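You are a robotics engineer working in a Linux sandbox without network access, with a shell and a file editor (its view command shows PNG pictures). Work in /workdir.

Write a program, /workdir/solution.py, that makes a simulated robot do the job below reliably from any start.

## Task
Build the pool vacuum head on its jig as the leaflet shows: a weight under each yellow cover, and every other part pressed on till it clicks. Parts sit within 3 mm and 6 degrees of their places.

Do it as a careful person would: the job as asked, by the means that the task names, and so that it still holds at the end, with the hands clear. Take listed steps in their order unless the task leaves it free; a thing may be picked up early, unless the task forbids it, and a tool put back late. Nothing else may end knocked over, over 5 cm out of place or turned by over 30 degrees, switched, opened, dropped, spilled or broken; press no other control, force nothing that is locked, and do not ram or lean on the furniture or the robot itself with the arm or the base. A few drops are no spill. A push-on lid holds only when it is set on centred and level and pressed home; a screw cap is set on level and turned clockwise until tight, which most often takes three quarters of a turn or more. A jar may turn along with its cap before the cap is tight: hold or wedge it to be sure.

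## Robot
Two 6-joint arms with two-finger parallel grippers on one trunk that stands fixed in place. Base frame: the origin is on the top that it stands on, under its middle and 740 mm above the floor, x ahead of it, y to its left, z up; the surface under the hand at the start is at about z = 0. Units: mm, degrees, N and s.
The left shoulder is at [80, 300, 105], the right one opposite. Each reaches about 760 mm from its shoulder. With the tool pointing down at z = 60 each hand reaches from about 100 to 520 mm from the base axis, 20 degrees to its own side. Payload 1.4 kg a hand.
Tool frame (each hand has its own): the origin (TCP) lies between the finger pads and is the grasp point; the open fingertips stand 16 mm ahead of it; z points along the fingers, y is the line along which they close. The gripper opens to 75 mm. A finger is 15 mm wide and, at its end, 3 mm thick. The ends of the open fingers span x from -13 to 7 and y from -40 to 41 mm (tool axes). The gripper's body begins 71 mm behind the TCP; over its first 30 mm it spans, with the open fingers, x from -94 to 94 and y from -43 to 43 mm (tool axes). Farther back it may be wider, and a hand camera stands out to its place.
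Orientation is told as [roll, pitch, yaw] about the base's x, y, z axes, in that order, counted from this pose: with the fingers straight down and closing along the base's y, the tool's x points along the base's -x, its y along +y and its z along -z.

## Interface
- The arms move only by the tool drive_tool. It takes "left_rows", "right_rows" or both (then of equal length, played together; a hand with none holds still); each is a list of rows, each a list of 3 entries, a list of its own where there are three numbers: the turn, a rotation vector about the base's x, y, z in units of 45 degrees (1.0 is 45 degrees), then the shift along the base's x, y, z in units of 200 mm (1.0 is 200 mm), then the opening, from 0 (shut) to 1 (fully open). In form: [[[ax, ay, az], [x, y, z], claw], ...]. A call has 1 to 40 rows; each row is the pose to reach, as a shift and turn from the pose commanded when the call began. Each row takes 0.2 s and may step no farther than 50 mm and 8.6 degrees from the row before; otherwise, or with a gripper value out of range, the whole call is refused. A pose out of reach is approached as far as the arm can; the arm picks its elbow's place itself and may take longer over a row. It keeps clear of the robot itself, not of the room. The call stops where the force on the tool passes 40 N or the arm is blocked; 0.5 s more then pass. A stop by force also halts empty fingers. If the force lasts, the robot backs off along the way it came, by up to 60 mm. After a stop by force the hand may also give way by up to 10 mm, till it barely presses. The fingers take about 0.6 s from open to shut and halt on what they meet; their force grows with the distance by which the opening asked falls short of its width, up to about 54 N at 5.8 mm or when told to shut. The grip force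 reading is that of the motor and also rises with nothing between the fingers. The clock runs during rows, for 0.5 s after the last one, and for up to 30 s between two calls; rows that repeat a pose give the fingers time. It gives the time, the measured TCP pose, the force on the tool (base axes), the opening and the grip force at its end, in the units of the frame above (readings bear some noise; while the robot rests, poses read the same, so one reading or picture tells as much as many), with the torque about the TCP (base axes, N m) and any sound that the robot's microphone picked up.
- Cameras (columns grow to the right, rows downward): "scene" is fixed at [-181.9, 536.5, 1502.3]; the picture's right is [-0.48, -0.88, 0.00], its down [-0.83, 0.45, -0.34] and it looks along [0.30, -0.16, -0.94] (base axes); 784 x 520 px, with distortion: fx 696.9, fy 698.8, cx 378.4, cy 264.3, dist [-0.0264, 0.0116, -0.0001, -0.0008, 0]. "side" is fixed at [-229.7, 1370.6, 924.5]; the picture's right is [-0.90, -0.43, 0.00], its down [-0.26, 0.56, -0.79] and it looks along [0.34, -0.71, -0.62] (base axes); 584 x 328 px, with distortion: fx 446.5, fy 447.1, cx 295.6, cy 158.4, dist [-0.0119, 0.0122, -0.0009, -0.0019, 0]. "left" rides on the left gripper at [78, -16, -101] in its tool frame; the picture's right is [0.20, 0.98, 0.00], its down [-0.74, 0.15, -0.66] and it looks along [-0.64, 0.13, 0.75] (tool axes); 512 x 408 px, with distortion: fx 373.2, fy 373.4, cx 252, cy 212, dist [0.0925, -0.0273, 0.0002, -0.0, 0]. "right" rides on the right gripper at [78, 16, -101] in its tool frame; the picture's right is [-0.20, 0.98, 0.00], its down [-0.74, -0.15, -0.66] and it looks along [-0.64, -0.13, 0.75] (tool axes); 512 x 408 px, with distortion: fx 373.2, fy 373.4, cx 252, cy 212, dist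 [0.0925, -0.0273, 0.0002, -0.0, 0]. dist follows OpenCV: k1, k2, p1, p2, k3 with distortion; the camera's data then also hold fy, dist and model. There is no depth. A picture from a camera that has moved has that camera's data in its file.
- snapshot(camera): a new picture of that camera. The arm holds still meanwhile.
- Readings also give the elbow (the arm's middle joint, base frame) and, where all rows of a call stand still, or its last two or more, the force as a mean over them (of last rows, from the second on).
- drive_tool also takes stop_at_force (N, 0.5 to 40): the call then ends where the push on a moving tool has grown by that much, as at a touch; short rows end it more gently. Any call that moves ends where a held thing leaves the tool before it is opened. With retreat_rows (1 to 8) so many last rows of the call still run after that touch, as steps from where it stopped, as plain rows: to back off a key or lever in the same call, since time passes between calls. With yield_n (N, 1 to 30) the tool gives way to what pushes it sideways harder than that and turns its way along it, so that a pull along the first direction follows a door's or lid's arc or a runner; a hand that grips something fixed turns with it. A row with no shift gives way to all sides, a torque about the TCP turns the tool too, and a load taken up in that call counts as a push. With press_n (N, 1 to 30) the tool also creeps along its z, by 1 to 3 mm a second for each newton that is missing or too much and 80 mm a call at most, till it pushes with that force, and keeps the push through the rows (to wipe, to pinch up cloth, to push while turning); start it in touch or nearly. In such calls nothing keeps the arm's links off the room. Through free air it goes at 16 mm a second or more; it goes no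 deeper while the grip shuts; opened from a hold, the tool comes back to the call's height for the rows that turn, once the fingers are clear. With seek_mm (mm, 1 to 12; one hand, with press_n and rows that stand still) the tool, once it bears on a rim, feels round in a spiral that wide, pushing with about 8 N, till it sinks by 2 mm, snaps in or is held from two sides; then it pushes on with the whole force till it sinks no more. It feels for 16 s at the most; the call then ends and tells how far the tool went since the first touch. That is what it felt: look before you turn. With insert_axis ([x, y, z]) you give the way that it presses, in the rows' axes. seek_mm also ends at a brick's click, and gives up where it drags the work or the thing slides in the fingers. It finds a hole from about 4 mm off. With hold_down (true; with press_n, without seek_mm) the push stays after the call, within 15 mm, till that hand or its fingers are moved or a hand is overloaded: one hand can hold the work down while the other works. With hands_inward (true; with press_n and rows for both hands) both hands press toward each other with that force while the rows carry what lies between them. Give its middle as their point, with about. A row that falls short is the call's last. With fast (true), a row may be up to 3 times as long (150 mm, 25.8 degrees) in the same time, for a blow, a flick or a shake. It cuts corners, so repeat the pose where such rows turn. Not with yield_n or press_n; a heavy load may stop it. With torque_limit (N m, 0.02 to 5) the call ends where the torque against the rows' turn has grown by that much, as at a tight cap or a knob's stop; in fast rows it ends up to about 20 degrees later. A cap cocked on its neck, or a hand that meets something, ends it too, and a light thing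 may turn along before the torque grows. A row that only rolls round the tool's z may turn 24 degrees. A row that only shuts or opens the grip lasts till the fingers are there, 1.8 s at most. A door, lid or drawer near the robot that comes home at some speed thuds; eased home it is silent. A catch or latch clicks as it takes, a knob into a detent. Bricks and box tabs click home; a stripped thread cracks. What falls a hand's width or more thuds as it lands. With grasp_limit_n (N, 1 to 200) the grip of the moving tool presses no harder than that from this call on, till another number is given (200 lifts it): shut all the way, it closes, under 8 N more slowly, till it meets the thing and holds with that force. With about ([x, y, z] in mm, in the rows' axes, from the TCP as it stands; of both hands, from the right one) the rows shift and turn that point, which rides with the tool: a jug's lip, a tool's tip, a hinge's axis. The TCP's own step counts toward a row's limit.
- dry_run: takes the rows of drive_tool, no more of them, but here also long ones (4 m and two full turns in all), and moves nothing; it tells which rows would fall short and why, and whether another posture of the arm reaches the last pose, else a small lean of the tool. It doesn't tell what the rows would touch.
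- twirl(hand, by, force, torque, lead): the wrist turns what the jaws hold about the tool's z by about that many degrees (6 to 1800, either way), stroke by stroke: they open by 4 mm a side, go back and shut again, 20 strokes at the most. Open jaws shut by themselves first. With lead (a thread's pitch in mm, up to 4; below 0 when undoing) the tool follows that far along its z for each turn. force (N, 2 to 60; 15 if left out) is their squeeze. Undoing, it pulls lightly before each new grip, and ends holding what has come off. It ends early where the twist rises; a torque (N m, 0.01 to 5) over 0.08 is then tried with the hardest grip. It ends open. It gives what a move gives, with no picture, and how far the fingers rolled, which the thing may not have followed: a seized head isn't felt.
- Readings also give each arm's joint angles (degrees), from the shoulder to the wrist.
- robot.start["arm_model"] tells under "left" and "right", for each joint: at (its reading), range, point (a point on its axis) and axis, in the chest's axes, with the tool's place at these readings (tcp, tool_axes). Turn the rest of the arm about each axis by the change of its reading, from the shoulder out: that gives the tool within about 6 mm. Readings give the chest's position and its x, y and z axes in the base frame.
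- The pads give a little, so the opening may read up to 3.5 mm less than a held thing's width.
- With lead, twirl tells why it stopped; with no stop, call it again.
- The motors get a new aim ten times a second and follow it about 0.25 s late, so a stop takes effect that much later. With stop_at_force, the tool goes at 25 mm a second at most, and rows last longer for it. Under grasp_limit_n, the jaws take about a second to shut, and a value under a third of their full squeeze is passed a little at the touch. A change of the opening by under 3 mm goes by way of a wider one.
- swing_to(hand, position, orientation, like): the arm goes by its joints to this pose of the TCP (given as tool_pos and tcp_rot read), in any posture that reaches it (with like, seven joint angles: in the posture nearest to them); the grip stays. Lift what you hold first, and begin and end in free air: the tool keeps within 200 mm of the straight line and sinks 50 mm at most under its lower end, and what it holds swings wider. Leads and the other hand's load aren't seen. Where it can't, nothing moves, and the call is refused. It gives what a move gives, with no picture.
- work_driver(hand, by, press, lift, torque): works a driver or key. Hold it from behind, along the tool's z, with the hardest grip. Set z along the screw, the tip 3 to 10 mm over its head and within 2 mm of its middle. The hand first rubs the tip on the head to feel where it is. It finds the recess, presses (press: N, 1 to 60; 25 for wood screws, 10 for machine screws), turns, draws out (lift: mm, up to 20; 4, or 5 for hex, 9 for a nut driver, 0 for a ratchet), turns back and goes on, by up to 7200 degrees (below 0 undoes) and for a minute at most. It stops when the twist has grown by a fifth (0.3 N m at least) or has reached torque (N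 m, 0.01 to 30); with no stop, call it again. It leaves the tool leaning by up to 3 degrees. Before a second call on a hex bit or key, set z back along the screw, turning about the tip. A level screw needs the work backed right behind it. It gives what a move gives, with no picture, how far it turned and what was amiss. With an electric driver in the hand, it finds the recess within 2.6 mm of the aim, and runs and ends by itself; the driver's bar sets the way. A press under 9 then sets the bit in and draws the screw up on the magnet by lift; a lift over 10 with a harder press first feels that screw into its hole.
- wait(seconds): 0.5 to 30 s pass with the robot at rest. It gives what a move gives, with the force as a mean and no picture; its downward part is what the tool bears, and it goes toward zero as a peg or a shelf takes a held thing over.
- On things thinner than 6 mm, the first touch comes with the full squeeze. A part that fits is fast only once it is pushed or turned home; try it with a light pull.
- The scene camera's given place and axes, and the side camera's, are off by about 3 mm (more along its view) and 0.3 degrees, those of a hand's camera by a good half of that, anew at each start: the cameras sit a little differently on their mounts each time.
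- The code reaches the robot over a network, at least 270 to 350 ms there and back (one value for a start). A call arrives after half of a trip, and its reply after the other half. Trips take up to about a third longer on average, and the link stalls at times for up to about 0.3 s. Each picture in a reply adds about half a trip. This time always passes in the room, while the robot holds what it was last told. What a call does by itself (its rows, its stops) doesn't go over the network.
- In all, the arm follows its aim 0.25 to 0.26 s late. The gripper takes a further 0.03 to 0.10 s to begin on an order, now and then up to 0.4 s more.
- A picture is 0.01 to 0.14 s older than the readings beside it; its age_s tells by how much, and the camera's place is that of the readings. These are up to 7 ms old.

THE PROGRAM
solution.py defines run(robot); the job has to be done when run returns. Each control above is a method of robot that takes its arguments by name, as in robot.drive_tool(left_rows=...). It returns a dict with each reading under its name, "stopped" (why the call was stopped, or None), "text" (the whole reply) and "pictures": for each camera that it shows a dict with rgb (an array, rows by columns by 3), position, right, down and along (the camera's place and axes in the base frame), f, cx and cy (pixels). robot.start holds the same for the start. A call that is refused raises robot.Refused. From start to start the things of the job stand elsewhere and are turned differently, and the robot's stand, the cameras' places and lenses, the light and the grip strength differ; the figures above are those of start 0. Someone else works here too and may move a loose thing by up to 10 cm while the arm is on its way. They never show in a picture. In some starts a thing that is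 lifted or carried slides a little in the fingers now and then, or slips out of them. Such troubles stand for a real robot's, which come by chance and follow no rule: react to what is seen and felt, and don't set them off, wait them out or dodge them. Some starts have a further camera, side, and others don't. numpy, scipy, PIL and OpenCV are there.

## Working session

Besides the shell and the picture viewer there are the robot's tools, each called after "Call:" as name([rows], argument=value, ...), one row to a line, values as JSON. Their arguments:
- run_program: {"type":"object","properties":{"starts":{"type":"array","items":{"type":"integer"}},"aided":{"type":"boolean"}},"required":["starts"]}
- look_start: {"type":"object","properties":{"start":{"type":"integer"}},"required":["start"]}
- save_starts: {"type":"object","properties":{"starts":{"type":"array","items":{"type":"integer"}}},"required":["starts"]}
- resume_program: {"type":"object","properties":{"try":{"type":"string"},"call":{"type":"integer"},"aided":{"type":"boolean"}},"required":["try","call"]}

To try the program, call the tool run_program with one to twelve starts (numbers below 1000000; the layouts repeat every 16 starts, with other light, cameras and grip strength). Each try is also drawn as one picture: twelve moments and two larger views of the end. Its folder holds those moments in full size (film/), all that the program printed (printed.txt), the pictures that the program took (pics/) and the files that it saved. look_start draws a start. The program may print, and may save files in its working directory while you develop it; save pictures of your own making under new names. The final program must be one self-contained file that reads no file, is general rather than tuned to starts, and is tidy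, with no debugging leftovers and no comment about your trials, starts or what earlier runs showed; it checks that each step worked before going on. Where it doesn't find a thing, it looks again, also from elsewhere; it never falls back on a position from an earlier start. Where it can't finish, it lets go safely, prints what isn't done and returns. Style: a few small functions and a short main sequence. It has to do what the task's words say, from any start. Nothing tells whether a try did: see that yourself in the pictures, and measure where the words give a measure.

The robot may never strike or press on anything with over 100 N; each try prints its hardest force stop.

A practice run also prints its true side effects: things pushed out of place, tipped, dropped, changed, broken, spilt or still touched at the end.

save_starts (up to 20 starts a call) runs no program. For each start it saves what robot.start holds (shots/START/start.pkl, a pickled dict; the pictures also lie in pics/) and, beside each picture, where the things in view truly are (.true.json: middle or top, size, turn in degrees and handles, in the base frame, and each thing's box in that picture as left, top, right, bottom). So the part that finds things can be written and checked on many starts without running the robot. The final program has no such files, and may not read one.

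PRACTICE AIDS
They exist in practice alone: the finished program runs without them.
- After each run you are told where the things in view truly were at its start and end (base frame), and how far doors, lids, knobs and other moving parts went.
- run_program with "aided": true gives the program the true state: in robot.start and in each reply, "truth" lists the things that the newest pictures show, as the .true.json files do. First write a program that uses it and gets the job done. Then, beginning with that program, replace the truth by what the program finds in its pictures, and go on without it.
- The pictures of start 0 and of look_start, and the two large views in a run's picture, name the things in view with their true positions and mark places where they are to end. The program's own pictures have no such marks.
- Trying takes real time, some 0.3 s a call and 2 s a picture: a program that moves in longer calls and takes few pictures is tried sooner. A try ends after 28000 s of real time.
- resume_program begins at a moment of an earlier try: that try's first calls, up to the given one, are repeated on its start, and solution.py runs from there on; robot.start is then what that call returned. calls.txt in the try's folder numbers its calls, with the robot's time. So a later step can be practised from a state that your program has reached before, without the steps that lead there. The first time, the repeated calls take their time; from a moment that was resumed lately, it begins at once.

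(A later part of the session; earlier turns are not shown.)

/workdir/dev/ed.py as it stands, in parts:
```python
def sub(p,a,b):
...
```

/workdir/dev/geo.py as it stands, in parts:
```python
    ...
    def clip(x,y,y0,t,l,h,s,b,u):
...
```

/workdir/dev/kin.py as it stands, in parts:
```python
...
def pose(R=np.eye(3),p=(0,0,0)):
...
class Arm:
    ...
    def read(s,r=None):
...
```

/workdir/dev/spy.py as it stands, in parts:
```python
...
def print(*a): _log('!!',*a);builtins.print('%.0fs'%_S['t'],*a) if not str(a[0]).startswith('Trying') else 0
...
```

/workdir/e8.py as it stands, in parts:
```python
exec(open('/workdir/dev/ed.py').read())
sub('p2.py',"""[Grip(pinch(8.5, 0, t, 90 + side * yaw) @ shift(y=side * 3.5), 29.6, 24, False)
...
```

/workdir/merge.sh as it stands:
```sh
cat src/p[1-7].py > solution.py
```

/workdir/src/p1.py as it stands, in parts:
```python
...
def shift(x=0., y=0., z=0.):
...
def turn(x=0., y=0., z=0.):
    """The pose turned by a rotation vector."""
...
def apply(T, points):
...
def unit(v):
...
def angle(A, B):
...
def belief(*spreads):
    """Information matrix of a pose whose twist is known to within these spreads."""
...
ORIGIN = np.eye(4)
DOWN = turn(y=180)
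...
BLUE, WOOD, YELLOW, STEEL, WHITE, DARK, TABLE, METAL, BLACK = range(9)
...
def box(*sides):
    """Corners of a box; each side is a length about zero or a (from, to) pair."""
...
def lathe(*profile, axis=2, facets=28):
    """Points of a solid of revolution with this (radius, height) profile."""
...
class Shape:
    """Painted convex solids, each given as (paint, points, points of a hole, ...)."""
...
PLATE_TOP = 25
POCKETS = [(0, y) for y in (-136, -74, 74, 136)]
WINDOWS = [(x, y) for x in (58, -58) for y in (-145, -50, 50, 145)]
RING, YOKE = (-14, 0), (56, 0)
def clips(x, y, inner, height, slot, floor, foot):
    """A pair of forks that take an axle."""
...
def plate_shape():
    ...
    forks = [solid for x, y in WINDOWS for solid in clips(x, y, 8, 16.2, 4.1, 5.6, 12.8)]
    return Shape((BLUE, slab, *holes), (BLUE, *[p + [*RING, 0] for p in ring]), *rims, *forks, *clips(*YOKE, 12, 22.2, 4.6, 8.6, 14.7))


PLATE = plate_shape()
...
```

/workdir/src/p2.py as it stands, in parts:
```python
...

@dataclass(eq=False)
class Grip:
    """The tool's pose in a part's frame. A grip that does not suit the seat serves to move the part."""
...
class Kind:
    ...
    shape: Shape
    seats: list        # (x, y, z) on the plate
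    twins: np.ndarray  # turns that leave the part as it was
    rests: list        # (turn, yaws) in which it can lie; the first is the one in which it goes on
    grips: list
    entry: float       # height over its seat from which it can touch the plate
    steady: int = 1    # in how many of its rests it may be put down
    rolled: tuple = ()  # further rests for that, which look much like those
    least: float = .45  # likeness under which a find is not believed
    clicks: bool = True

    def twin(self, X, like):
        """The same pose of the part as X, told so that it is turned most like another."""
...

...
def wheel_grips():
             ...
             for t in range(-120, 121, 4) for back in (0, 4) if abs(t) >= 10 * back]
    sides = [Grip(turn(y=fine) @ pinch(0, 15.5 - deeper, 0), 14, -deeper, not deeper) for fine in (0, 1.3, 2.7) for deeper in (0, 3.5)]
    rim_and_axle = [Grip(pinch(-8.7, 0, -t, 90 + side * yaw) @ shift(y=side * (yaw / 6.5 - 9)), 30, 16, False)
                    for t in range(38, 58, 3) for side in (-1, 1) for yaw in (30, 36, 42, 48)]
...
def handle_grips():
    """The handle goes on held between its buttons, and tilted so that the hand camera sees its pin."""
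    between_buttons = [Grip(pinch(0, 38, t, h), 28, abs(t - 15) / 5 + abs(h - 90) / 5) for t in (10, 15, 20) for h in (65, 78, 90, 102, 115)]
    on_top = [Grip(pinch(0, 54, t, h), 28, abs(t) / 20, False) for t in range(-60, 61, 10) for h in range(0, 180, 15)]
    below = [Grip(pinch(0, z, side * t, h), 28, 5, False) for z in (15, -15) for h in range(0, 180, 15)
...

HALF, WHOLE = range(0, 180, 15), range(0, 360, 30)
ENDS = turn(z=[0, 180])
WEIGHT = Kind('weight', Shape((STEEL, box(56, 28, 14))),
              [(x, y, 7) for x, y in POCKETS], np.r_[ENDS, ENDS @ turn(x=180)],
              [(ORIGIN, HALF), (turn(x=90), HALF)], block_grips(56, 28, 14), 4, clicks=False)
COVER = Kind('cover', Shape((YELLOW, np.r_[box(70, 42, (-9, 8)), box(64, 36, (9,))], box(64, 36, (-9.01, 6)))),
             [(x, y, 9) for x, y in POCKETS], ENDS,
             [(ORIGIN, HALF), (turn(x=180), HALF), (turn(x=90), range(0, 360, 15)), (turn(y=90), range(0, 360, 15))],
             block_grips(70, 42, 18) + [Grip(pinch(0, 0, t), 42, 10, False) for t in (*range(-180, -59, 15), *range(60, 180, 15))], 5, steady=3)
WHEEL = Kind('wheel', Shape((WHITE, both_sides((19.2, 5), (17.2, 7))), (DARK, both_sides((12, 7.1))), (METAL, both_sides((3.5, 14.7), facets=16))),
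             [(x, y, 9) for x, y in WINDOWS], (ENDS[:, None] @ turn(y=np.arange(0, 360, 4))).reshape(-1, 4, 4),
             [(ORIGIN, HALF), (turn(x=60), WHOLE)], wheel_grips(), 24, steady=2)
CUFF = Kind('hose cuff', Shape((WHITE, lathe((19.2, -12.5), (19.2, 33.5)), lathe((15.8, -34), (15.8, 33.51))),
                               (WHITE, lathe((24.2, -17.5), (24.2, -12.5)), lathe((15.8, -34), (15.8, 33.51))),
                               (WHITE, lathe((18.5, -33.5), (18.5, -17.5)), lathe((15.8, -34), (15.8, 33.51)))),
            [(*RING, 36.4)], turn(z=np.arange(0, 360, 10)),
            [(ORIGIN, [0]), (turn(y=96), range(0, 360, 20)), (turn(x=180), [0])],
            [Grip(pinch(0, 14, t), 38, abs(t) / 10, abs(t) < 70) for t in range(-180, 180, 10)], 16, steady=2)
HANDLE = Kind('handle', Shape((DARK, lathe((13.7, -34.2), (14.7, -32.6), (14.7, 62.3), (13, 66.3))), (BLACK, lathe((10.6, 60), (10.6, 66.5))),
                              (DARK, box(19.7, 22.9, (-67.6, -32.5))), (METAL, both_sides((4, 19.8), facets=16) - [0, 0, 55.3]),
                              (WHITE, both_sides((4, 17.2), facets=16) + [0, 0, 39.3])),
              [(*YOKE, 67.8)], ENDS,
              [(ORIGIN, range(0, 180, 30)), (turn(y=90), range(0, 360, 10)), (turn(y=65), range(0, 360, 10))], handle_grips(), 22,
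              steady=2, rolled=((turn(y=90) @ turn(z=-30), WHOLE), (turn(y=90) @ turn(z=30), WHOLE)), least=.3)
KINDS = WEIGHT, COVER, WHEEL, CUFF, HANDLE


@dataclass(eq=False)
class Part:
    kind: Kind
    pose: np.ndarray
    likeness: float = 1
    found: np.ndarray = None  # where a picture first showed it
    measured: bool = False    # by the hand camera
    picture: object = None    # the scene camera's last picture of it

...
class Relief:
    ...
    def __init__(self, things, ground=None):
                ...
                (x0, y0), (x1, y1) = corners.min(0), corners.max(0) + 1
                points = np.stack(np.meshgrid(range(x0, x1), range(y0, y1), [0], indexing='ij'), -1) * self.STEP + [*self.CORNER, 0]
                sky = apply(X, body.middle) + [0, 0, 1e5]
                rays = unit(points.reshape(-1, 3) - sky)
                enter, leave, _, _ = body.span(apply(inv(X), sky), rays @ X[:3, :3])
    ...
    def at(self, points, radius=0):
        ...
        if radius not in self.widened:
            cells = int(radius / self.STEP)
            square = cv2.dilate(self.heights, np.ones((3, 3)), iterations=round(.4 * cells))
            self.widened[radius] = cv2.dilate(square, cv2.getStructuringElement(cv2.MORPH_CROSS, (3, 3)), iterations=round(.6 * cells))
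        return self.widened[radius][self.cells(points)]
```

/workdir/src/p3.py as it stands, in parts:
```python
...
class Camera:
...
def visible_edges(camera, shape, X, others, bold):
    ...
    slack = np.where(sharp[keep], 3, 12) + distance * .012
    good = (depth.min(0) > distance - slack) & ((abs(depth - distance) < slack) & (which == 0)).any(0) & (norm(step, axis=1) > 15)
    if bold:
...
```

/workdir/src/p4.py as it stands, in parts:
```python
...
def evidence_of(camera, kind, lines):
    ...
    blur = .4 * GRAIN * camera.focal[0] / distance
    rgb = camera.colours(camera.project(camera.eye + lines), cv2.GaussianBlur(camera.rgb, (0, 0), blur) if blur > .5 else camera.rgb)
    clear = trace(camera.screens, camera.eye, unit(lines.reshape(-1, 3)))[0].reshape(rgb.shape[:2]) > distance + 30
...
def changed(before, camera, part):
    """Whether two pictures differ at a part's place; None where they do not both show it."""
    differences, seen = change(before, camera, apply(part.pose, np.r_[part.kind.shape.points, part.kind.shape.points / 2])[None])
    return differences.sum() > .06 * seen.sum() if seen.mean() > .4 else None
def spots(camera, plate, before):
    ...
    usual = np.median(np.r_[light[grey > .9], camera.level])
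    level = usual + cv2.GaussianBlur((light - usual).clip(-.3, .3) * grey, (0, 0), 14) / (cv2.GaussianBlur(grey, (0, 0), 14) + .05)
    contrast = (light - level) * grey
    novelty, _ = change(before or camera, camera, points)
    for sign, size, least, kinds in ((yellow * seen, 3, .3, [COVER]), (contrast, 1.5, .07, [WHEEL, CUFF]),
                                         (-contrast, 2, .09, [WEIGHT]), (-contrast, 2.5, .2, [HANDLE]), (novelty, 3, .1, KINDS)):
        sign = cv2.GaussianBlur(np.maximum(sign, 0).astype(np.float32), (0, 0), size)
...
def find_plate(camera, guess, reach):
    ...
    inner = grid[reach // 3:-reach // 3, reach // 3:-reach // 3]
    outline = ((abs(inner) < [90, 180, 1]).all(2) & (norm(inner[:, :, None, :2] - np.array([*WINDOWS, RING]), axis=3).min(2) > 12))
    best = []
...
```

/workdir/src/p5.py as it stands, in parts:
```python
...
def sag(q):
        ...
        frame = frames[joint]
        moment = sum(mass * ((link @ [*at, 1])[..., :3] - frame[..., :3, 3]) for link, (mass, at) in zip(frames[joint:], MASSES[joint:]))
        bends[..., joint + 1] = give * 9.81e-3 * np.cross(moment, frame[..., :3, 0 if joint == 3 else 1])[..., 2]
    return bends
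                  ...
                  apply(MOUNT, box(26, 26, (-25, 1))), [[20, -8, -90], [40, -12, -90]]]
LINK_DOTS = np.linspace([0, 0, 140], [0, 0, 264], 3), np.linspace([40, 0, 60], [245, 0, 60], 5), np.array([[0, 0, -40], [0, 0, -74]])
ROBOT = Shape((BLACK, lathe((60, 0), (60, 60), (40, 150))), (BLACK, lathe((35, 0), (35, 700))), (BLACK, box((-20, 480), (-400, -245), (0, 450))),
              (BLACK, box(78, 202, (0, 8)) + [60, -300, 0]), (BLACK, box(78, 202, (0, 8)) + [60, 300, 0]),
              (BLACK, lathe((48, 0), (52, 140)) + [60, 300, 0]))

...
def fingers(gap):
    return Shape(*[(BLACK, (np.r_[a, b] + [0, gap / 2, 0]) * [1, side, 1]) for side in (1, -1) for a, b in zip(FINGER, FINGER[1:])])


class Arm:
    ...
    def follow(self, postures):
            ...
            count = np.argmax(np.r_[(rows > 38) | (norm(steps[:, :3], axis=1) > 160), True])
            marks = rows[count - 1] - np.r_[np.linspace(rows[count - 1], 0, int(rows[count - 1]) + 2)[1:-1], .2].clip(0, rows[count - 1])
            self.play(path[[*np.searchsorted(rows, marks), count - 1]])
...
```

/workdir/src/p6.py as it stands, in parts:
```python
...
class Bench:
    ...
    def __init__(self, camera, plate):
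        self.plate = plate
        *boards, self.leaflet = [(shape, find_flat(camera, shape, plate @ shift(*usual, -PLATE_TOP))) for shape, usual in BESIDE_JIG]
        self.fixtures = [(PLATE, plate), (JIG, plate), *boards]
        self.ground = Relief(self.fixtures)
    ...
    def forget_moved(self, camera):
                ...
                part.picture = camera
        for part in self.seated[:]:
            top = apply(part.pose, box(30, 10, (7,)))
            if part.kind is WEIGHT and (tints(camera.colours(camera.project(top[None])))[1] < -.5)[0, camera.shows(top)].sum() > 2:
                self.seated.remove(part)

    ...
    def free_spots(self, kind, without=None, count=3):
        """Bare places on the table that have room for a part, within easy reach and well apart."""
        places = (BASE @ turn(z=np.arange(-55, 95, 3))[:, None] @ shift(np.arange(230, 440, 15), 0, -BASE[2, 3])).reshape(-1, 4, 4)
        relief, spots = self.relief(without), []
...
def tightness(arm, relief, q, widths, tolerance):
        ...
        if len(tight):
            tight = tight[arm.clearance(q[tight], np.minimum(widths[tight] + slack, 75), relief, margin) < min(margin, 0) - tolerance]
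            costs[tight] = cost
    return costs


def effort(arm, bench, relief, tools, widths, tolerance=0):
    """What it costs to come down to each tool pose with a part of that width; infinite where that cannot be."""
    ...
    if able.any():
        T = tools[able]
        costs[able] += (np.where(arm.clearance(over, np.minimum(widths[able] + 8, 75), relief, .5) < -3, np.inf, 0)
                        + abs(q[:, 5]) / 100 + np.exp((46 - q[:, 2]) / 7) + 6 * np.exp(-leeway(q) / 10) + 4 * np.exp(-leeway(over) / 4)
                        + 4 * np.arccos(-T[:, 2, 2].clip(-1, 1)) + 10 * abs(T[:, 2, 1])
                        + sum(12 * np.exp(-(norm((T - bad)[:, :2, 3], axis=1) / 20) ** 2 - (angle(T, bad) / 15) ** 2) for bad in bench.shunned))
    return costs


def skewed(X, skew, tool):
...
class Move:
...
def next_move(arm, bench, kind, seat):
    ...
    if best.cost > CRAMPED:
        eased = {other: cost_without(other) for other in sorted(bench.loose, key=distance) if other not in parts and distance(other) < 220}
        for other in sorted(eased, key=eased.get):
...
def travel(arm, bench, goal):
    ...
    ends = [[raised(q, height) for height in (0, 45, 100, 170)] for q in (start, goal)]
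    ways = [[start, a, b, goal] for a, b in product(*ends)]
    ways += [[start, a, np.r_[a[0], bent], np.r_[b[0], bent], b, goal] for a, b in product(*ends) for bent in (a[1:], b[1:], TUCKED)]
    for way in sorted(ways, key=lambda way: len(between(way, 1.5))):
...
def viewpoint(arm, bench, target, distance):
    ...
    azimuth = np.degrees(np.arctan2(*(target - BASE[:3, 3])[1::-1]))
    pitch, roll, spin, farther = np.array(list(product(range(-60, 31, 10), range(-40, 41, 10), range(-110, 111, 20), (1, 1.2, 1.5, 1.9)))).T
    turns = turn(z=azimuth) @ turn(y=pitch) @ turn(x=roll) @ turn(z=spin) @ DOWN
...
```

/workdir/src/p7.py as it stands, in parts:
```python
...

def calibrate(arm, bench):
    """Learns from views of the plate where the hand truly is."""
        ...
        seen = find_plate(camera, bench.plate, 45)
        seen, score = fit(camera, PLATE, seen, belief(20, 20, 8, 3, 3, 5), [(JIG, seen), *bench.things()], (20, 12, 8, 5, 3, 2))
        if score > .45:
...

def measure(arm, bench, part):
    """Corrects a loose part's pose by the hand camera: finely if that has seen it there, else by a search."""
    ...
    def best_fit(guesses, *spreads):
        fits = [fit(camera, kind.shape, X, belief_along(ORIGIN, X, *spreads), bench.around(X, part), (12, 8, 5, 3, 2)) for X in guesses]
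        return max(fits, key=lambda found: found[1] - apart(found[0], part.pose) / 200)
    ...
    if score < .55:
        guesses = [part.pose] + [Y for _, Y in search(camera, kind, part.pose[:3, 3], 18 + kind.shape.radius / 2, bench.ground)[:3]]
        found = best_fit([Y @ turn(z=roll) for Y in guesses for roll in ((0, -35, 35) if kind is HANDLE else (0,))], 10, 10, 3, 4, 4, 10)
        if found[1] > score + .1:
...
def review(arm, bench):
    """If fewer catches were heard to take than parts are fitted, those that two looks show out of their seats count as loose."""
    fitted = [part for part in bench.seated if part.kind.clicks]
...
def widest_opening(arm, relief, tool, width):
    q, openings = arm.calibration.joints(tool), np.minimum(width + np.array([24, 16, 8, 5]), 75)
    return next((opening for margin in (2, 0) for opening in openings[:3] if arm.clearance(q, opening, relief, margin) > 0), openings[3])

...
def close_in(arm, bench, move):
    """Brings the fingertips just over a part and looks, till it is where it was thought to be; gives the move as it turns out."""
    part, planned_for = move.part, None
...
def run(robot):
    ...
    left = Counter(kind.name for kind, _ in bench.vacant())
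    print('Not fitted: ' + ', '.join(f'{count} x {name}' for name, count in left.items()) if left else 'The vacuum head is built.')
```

```bash
cd /workdir; cat > e.py <<'E'
exec(open('/workdir/dev/ed.py').read())
sub('p1.py','''    return Shape((BLUE, slab, *holes), (BLUE, *[p + [*RING, 0] for p in ring]), *rims, *forks, *clips(*YOKE, 12, 22.2, 4.6, 8.6, 14.7))''',
'''    yoke = clips(*YOKE, 12, 22.2, 4.6, 8.6, 14.7)
    return Shape((BLUE, slab, *holes), (BLUE, *[p + [*RING, 0] for p in ring]), *rims, *forks, *yoke)''')
sub('p2.py','''-deeper, not deeper) for fine in''','''-deeper, not deeper)
             for fine in''')
sub('p2.py','''abs(h - 90) / 5) for t in (10, 15, 20)''','''abs(h - 90) / 5)
                       for t in (10, 15, 20)''')
s=open('src/p2.py').read()
a=s.index("HALF, WHOLE =");b=s.index("KINDS = WEIGHT")
s=s[:a]+'''HALF, WHOLE = range(0, 180, 15), range(0, 360, 30)
ENDS = turn(z=[0, 180])
BORE = lathe((15.8, -34), (15.8, 33.51))
WEIGHT = Kind(
    'weight', Shape((STEEL, box(56, 28, 14))),
    seats=[(x, y, 7) for x, y in POCKETS], twins=np.r_[ENDS, ENDS @ turn(x=180)],
    rests=[(ORIGIN, HALF), (turn(x=90), HALF)],
    grips=block_grips(56, 28, 14), entry=4, clicks=False)
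COVER = Kind(
    'cover', Shape((YELLOW, np.r_[box(70, 42, (-9, 8)), box(64, 36, (9,))], box(64, 36, (-9.01, 6)))),
    seats=[(x, y, 9) for x, y in POCKETS], twins=ENDS,
    rests=[(ORIGIN, HALF), (turn(x=180), HALF), (turn(x=90), range(0, 360, 15)), (turn(y=90), range(0, 360, 15))], steady=3,
    grips=block_grips(70, 42, 18) + [Grip(pinch(0, 0, t), 42, 10, False) for t in range(-180, 180, 15) if abs(t) >= 60], entry=5)
WHEEL = Kind(
    'wheel', Shape((WHITE, both_sides((19.2, 5), (17.2, 7))), (DARK, both_sides((12, 7.1))),
                   (METAL, both_sides((3.5, 14.7), facets=16))),
    seats=[(x, y, 9) for x, y in WINDOWS], twins=(ENDS[:, None] @ turn(y=np.arange(0, 360, 4))).reshape(-1, 4, 4),
    rests=[(ORIGIN, HALF), (turn(x=60), WHOLE)], steady=2,
    grips=wheel_grips(), entry=24)
CUFF = Kind(
    'hose cuff', Shape((WHITE, lathe((19.2, -12.5), (19.2, 33.5)), BORE), (WHITE, lathe((24.2, -17.5), (24.2, -12.5)), BORE),
                       (WHITE, lathe((18.5, -33.5), (18.5, -17.5)), BORE)),
    seats=[(*RING, 36.4)], twins=turn(z=np.arange(0, 360, 10)),
    rests=[(ORIGIN, [0]), (turn(y=96), range(0, 360, 20)), (turn(x=180), [0])], steady=2,
    grips=[Grip(pinch(0, 14, t), 38, abs(t) / 10, abs(t) < 70) for t in range(-180, 180, 10)], entry=16)
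HANDLE = Kind(
    'handle', Shape((DARK, lathe((13.7, -34.2), (14.7, -32.6), (14.7, 62.3), (13, 66.3))),
                    (BLACK, lathe((10.6, 60), (10.6, 66.5))), (DARK, box(19.7, 22.9, (-67.6, -32.5))),
                    (METAL, both_sides((4, 19.8), facets=16) - [0, 0, 55.3]),
                    (WHITE, both_sides((4, 17.2), facets=16) + [0, 0, 39.3])),
    seats=[(*YOKE, 67.8)], twins=ENDS,
    rests=[(ORIGIN, range(0, 180, 30)), (turn(y=90), range(0, 360, 10)), (turn(y=65), range(0, 360, 10))], steady=2,
    rolled=((turn(y=90) @ turn(z=-30), WHOLE), (turn(y=90) @ turn(z=30), WHOLE)),
    grips=handle_grips(), entry=22, least=.3)
'''+s[b:]
a=s.index("    seats: list ");b=s.index("    def twin(")
s=s[:a]+'''    seats: list         # (x, y, z) on the plate
    twins: np.ndarray   # turns that leave the part as it was
    rests: list         # (turn, yaws) in which it can lie; the first is the one in which it goes on
    grips: list
    entry: float        # height over its seat from which it can touch the plate
    steady: int = 1     # in how many of its rests it may be put down
    rolled: tuple = ()  # further rests to put it down in, which look much like those
    least: float = .45  # likeness under which a find is not believed
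    clicks: bool = True

'''+s[b:]
open('src/p2.py','w').write(s)
sub('p2.py','''                points = np.stack(np.meshgrid(range(x0, x1), range(y0, y1), [0], indexing='ij'), -1) * self.STEP + [*self.CORNER, 0]
                sky = apply(X, body.middle) + [0, 0, 1e5]
                rays = unit(points.reshape(-1, 3) - sky)''','''                cells = np.stack(np.meshgrid(range(x0, x1), range(y0, y1), [0], indexing='ij'), -1).reshape(-1, 3)
                sky = apply(X, body.middle) + [0, 0, 1e5]
                rays = unit(cells * self.STEP + [*self.CORNER, 0] - sky)''')
sub('p2.py','''            cells = int(radius / self.STEP)
''','''            cells, cross = int(radius / self.STEP), cv2.getStructuringElement(cv2.MORPH_CROSS, (3, 3))
''')
sub('p2.py','''cv2.dilate(square, cv2.getStructuringElement(cv2.MORPH_CROSS, (3, 3)), iterations''','''cv2.dilate(square, cross, iterations''')
sub('p3.py','''    good = (depth.min(0) > distance - slack) & ((abs(depth - distance) < slack) & (which == 0)).any(0) & (norm(step, axis=1) > 15)''',
'''    in_view = (depth.min(0) > distance - slack) & ((abs(depth - distance) < slack) & (which == 0)).any(0)
    good = in_view & (norm(step, axis=1) > 15)''')
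sub('p4.py','''    rgb = camera.colours(camera.project(camera.eye + lines), cv2.GaussianBlur(camera.rgb, (0, 0), blur) if blur > .5 else camera.rgb)''',
'''    image = cv2.GaussianBlur(camera.rgb, (0, 0), blur) if blur > .5 else camera.rgb
    rgb = camera.colours(camera.project(camera.eye + lines), image)''')
sub('p4.py','''    differences, seen = change(before, camera, apply(part.pose, np.r_[part.kind.shape.points, part.kind.shape.points / 2])[None])''',
'''    points = part.kind.shape.points
    differences, seen = change(before, camera, apply(part.pose, np.r_[points, points / 2])[None])''')
sub('p4.py','''    level = usual + cv2.GaussianBlur((light - usual).clip(-.3, .3) * grey, (0, 0), 14) / (cv2.GaussianBlur(grey, (0, 0), 14) + .05)
''','''    excess, share = (cv2.GaussianBlur(layer, (0, 0), 14) for layer in ((light - usual).clip(-.3, .3) * grey, grey))
    level = usual + excess / (share + .05)
''')
sub('p4.py','''(contrast, 1.5, .07, [WHEEL, CUFF]),
                                         (-contrast, 2, .09, [WEIGHT]), (-contrast, 2.5, .2, [HANDLE]), (novelty''','''(contrast, 1.5, .07, [WHEEL, CUFF]),
                                     (-contrast, 2, .09, [WEIGHT]), (-contrast, 2.5, .2, [HANDLE]), (novelty''')
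sub('p4.py','''    outline = ((abs(inner) < [90, 180, 1]).all(2) & (norm(inner[:, :, None, :2] - np.array([*WINDOWS, RING]), axis=3).min(2) > 12))''',
'''    holes = norm(inner[:, :, None, :2] - np.array([*WINDOWS, RING]), axis=3).min(2) <= 12
    outline = (abs(inner) < [90, 180, 1]).all(2) & ~holes''')
sub('p5.py','''frame[..., :3, 3]) for link, (mass, at)''','''frame[..., :3, 3])
                     for link, (mass, at)''')
sub('p5.py','''LINK_DOTS = np.linspace([0, 0, 140], [0, 0, 264], 3), np.linspace([40, 0, 60], [245, 0, 60], 5), np.array([[0, 0, -40], [0, 0, -74]])
ROBOT = Shape((BLACK, lathe((60, 0), (60, 60), (40, 150))), (BLACK, lathe((35, 0), (35, 700))), (BLACK, box((-20, 480), (-400, -245), (0, 450))),
              (BLACK, box(78, 202, (0, 8)) + [60, -300, 0]), (BLACK, box(78, 202, (0, 8)) + [60, 300, 0]),
              (BLACK, lathe((48, 0), (52, 140)) + [60, 300, 0]))''','''LINK_DOTS = (np.linspace([0, 0, 140], [0, 0, 264], 3), np.linspace([40, 0, 60], [245, 0, 60], 5),
             np.array([[0, 0, -40], [0, 0, -74]]))
ROBOT = Shape((BLACK, lathe((60, 0), (60, 60), (40, 150))), (BLACK, lathe((35, 0), (35, 700))),
              (BLACK, box((-20, 480), (-400, -245), (0, 450))), (BLACK, box(78, 202, (0, 8)) + [60, -300, 0]),
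              (BLACK, box(78, 202, (0, 8)) + [60, 300, 0]), (BLACK, lathe((48, 0), (52, 140)) + [60, 300, 0]))''')
sub('p5.py','''* [1, side, 1]) for side in (1, -1) for a, b''','''* [1, side, 1])
                   for side in (1, -1) for a, b''')
sub('p5.py','''            marks = rows[count - 1] - np.r_[np.linspace(rows[count - 1], 0, int(rows[count - 1]) + 2)[1:-1], .2].clip(0, rows[count - 1])''',
'''            length = rows[count - 1]
            marks = length - np.r_[np.linspace(length, 0, int(length) + 2)[1:-1], .2].clip(0, length)''')
sub('p6.py','''-PLATE_TOP))) for shape, usual in BESIDE_JIG]''','''-PLATE_TOP)))
                                 for shape, usual in BESIDE_JIG]''')
sub('p6.py','''        for part in self.seated[:]:
            top = apply(part.pose, box(30, 10, (7,)))
            if part.kind is WEIGHT and (tints(camera.colours(camera.project(top[None])))[1] < -.5)[0, camera.shows(top)].sum() > 2:''',
'''        for part in self.seated[:]:
            top = apply(part.pose, box(30, 10, (7,)))
            blue = tints(camera.colours(camera.project(top[None])))[1] < -.5
            if part.kind is WEIGHT and blue[0, camera.shows(top)].sum() > 2:''')
sub('p6.py','''        places = (BASE @ turn(z=np.arange(-55, 95, 3))[:, None] @ shift(np.arange(230, 440, 15), 0, -BASE[2, 3])).reshape(-1, 4, 4)''',
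'''        bearings, radii = np.arange(-55, 95, 3), np.arange(230, 440, 15)
        places = (BASE @ turn(z=bearings)[:, None] @ shift(radii, 0, -BASE[2, 3])).reshape(-1, 4, 4)''')
sub('p6.py','''            tight = tight[arm.clearance(q[tight], np.minimum(widths[tight] + slack, 75), relief, margin) < min(margin, 0) - tolerance]''',
'''            room = arm.clearance(q[tight], np.minimum(widths[tight] + slack, 75), relief, margin)
            tight = tight[room < min(margin, 0) - tolerance]''')
s=open('src/p6.py').read()
a=s.index("        T = tools[able]\n");b=s.index("    return costs\n\n\ndef skewed")
s=s[:a]+'''        T = tools[able]
        blocked = np.where(arm.clearance(over, np.minimum(widths[able] + 8, 75), relief, .5) < -3, np.inf, 0)
        strain = abs(q[:, 5]) / 100 + np.exp((46 - q[:, 2]) / 7) + 6 * np.exp(-leeway(q) / 10) + 4 * np.exp(-leeway(over) / 4)
        slant = 4 * np.arccos(-T[:, 2, 2].clip(-1, 1)) + 10 * abs(T[:, 2, 1])
        failed = sum(12 * np.exp(-(norm((T - bad)[:, :2, 3], axis=1) / 20) ** 2 - (angle(T, bad) / 15) ** 2)
                     for bad in bench.shunned)
        costs[able] += blocked + strain + slant + failed
'''+s[b:]
open('src/p6.py','w').write(s)
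sub('p6.py','''        eased = {other: cost_without(other) for other in sorted(bench.loose, key=distance) if other not in parts and distance(other) < 220}''',
'''        near = [other for other in sorted(bench.loose, key=distance) if other not in parts and distance(other) < 220]
        eased = {other: cost_without(other) for other in near}''')
sub('p6.py','''b, goal] for a, b in product(*ends) for bent in''','''b, goal]
             for a, b in product(*ends) for bent in''')
sub('p6.py','''    pitch, roll, spin, farther = np.array(list(product(range(-60, 31, 10), range(-40, 41, 10), range(-110, 111, 20), (1, 1.2, 1.5, 1.9)))).T''',
'''    choices = product(range(-60, 31, 10), range(-40, 41, 10), range(-110, 111, 20), (1, 1.2, 1.5, 1.9))
    pitch, roll, spin, farther = np.array(list(choices)).T''')
sub('p3.py','''@dataclass
class Edges:''','''FROM_AFAR = 12, 8, 5, 3, 2  # pixels across which edges are sought, round by round, where a pose is known only roughly


@dataclass
class Edges:''')
s=open('src/p7.py').read().replace('(20, 12, 8, 5, 3, 2)','(20, *FROM_AFAR)').replace('(12, 8, 5, 3, 2)','FROM_AFAR');open('src/p7.py','w').write(s)
sub('p7.py','''bench.around(X, part), FROM_AFAR) for X in guesses]''','''bench.around(X, part), FROM_AFAR)
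                for X in guesses]''')
sub('p7.py','''        guesses = [part.pose] + [Y for _, Y in search(camera, kind, part.pose[:3, 3], 18 + kind.shape.radius / 2, bench.ground)[:3]]
        found = best_fit([Y @ turn(z=roll) for Y in guesses for roll in ((0, -35, 35) if kind is HANDLE else (0,))], 10, 10, 3, 4, 4, 10)''',
'''        finds = search(camera, kind, part.pose[:3, 3], 18 + kind.shape.radius / 2, bench.ground)[:3]
        guesses, rolls = [part.pose] + [Y for _, Y in finds], (0, -35, 35) if kind is HANDLE else (0,)
        found = best_fit([Y @ turn(z=roll) for Y in guesses for roll in rolls], 10, 10, 3, 4, 4, 10)''')
sub('p7.py','''"""If fewer catches were heard to take than parts are fitted, those that two looks show out of their seats count as loose."""''',
'''"""If fewer catches clicked than parts are fitted, those that two looks show out of their seats count as loose."""''')
sub('p7.py','''    return next((opening for margin in (2, 0) for opening in openings[:3] if arm.clearance(q, opening, relief, margin) > 0), openings[3])''',
'''    free = (opening for margin in (2, 0) for opening in openings[:3] if arm.clearance(q, opening, relief, margin) > 0)
    return next(free, openings[3])''')
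sub('p7.py','''"""Brings the fingertips just over a part and looks, till it is where it was thought to be; gives the move as it turns out."""''',
'''"""Brings the fingertips just over a part and looks, till it is where it was thought to be; gives the final move."""''')
sub('p7.py','''    print('Not fitted: ' + ', '.join(f'{count} x {name}' for name, count in left.items()) if left else 'The vacuum head is built.')''',
'''    undone = ', '.join(f'{count} x {name}' for name, count in left.items())
    print(f'Not fitted: {undone}.' if undone else 'The vacuum head is built.')''')
s=open('src/p7.py').read()
a=s.index("def calibrate(");b=s.index("def measure(")
s=s[:a]+'''def sight_camera(arm, bench):
    """The hand camera's true pose, from a picture of the plate."""
    camera = arm.look()
    for _, finger, _ in fingers(75).solids:
        camera.blind_to(apply(arm.tool, finger.points))
    seen = find_plate(camera, bench.plate, 45)
    seen, score = fit(camera, PLATE, seen, belief(20, 20, 8, 3, 3, 5), [(JIG, seen), *bench.things()], (20, *FROM_AFAR))
    if score <= .45:
        raise Setback('the plate is not seen well')
    return bench.plate @ inv(seen) @ camera.pose


def calibrate(arm, bench):
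    """Learns from views of the plate where the hand truly is."""
    sights = []
    for x, y, z, yaw, pitch, roll in PLATE_VIEWS:
        q = arm.calibration.joints(shift(*bench.plate[:3, 3] + [x, y, z]) @ turn(z=yaw) @ turn(y=pitch) @ turn(x=roll) @ DOWN)
        if leeway(q) < 2 or arm.clearance(q, 75, bench.relief(), 22) < 15:
            continue
        with suppress(Setback):
            travel(arm, bench, q)
            camera = sight_camera(arm, bench)
            sights.append((arm.joints, camera))
            arm.calibration = Calibration.solve(sights)
    if len(sights) < 3:
        raise Setback('too few clear views of the plate')


'''+s[b:]
open('src/p7.py','w').write(s)
E
python e.py && sh merge.sh && awk 'length>129 {print FILENAME":"FNR": "$0}' src/p*.py; cat > t70.py <<'E'
import glob,numpy as np,pickle
def load(d):
    G={}
    for f in sorted(glob.glob(d+'/p[1-7].py')): exec(compile(open(f).read(),f,'exec'),G)
    return G
A,B=load('src_bak6'),load('src')
for a,b in zip(A['KINDS'],B['KINDS']):
    ok=[np.allclose(a.shape.edges,b.shape.edges),a.seats==b.seats,np.allclose(a.twins,b.twins),len(a.grips)==len(b.grips) and all(np.allclose(g.pose,h.pose) and (g.width,g.cost,g.suits_seat)==(h.width,h.cost,h.suits_seat) for g,h in zip(a.grips,b.grips)),
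        (a.entry,a.steady,a.least,a.clicks,len(a.rolled),a.name)==(b.entry,b.steady,b.least,b.clicks,len(b.rolled),b.name),all(np.allclose(r[0],s[0]) and list(r[1])==list(s[1]) for r,s in zip(a.rests,b.rests))]
    print(a.name,ok)
for n in('PLATE','ROBOT'): print(n,np.allclose(A[n].edges,B[n].edges))
H={};exec(open('dev/h.py').read(),H);pic=H['callpic']('029_start50',3)
out=[]
for G in A,B:
    c=G['Camera'](pic);p=G['find_plate'](c,G['shift'](300,350,25),210);b=G['Bench'](c,p);b.take_stock(c,c)
    a=G['Arm'].__new__(G['Arm']);a.calibration=G['Calibration']();a.held=None;b.shunned=[G['shift'](380,800,30)@G['DOWN']]
    m=G['next_move'](a,b,G['WHEEL'],p@G['shift'](58,50,9));v=G['viewpoint'](a,b,m.part.pose[:3,3],200)
    out.append(np.r_[p.ravel(),b.room.heights.sum(),np.ravel([x.pose for x in b.loose]),m.cost,m.tool.ravel(),v,np.ravel(b.free_spots(G['WHEEL']))])
print(np.allclose(*out))
E
python t70.py
```

```text
weight [True, True, True, True, True, True]
cover [True, True, True, True, True, True]
wheel [True, True, True, True, True, True]
hose cuff [True, True, True, True, True, True]
handle [True, True, True, True, True, True]
PLATE True
ROBOT True
True
```

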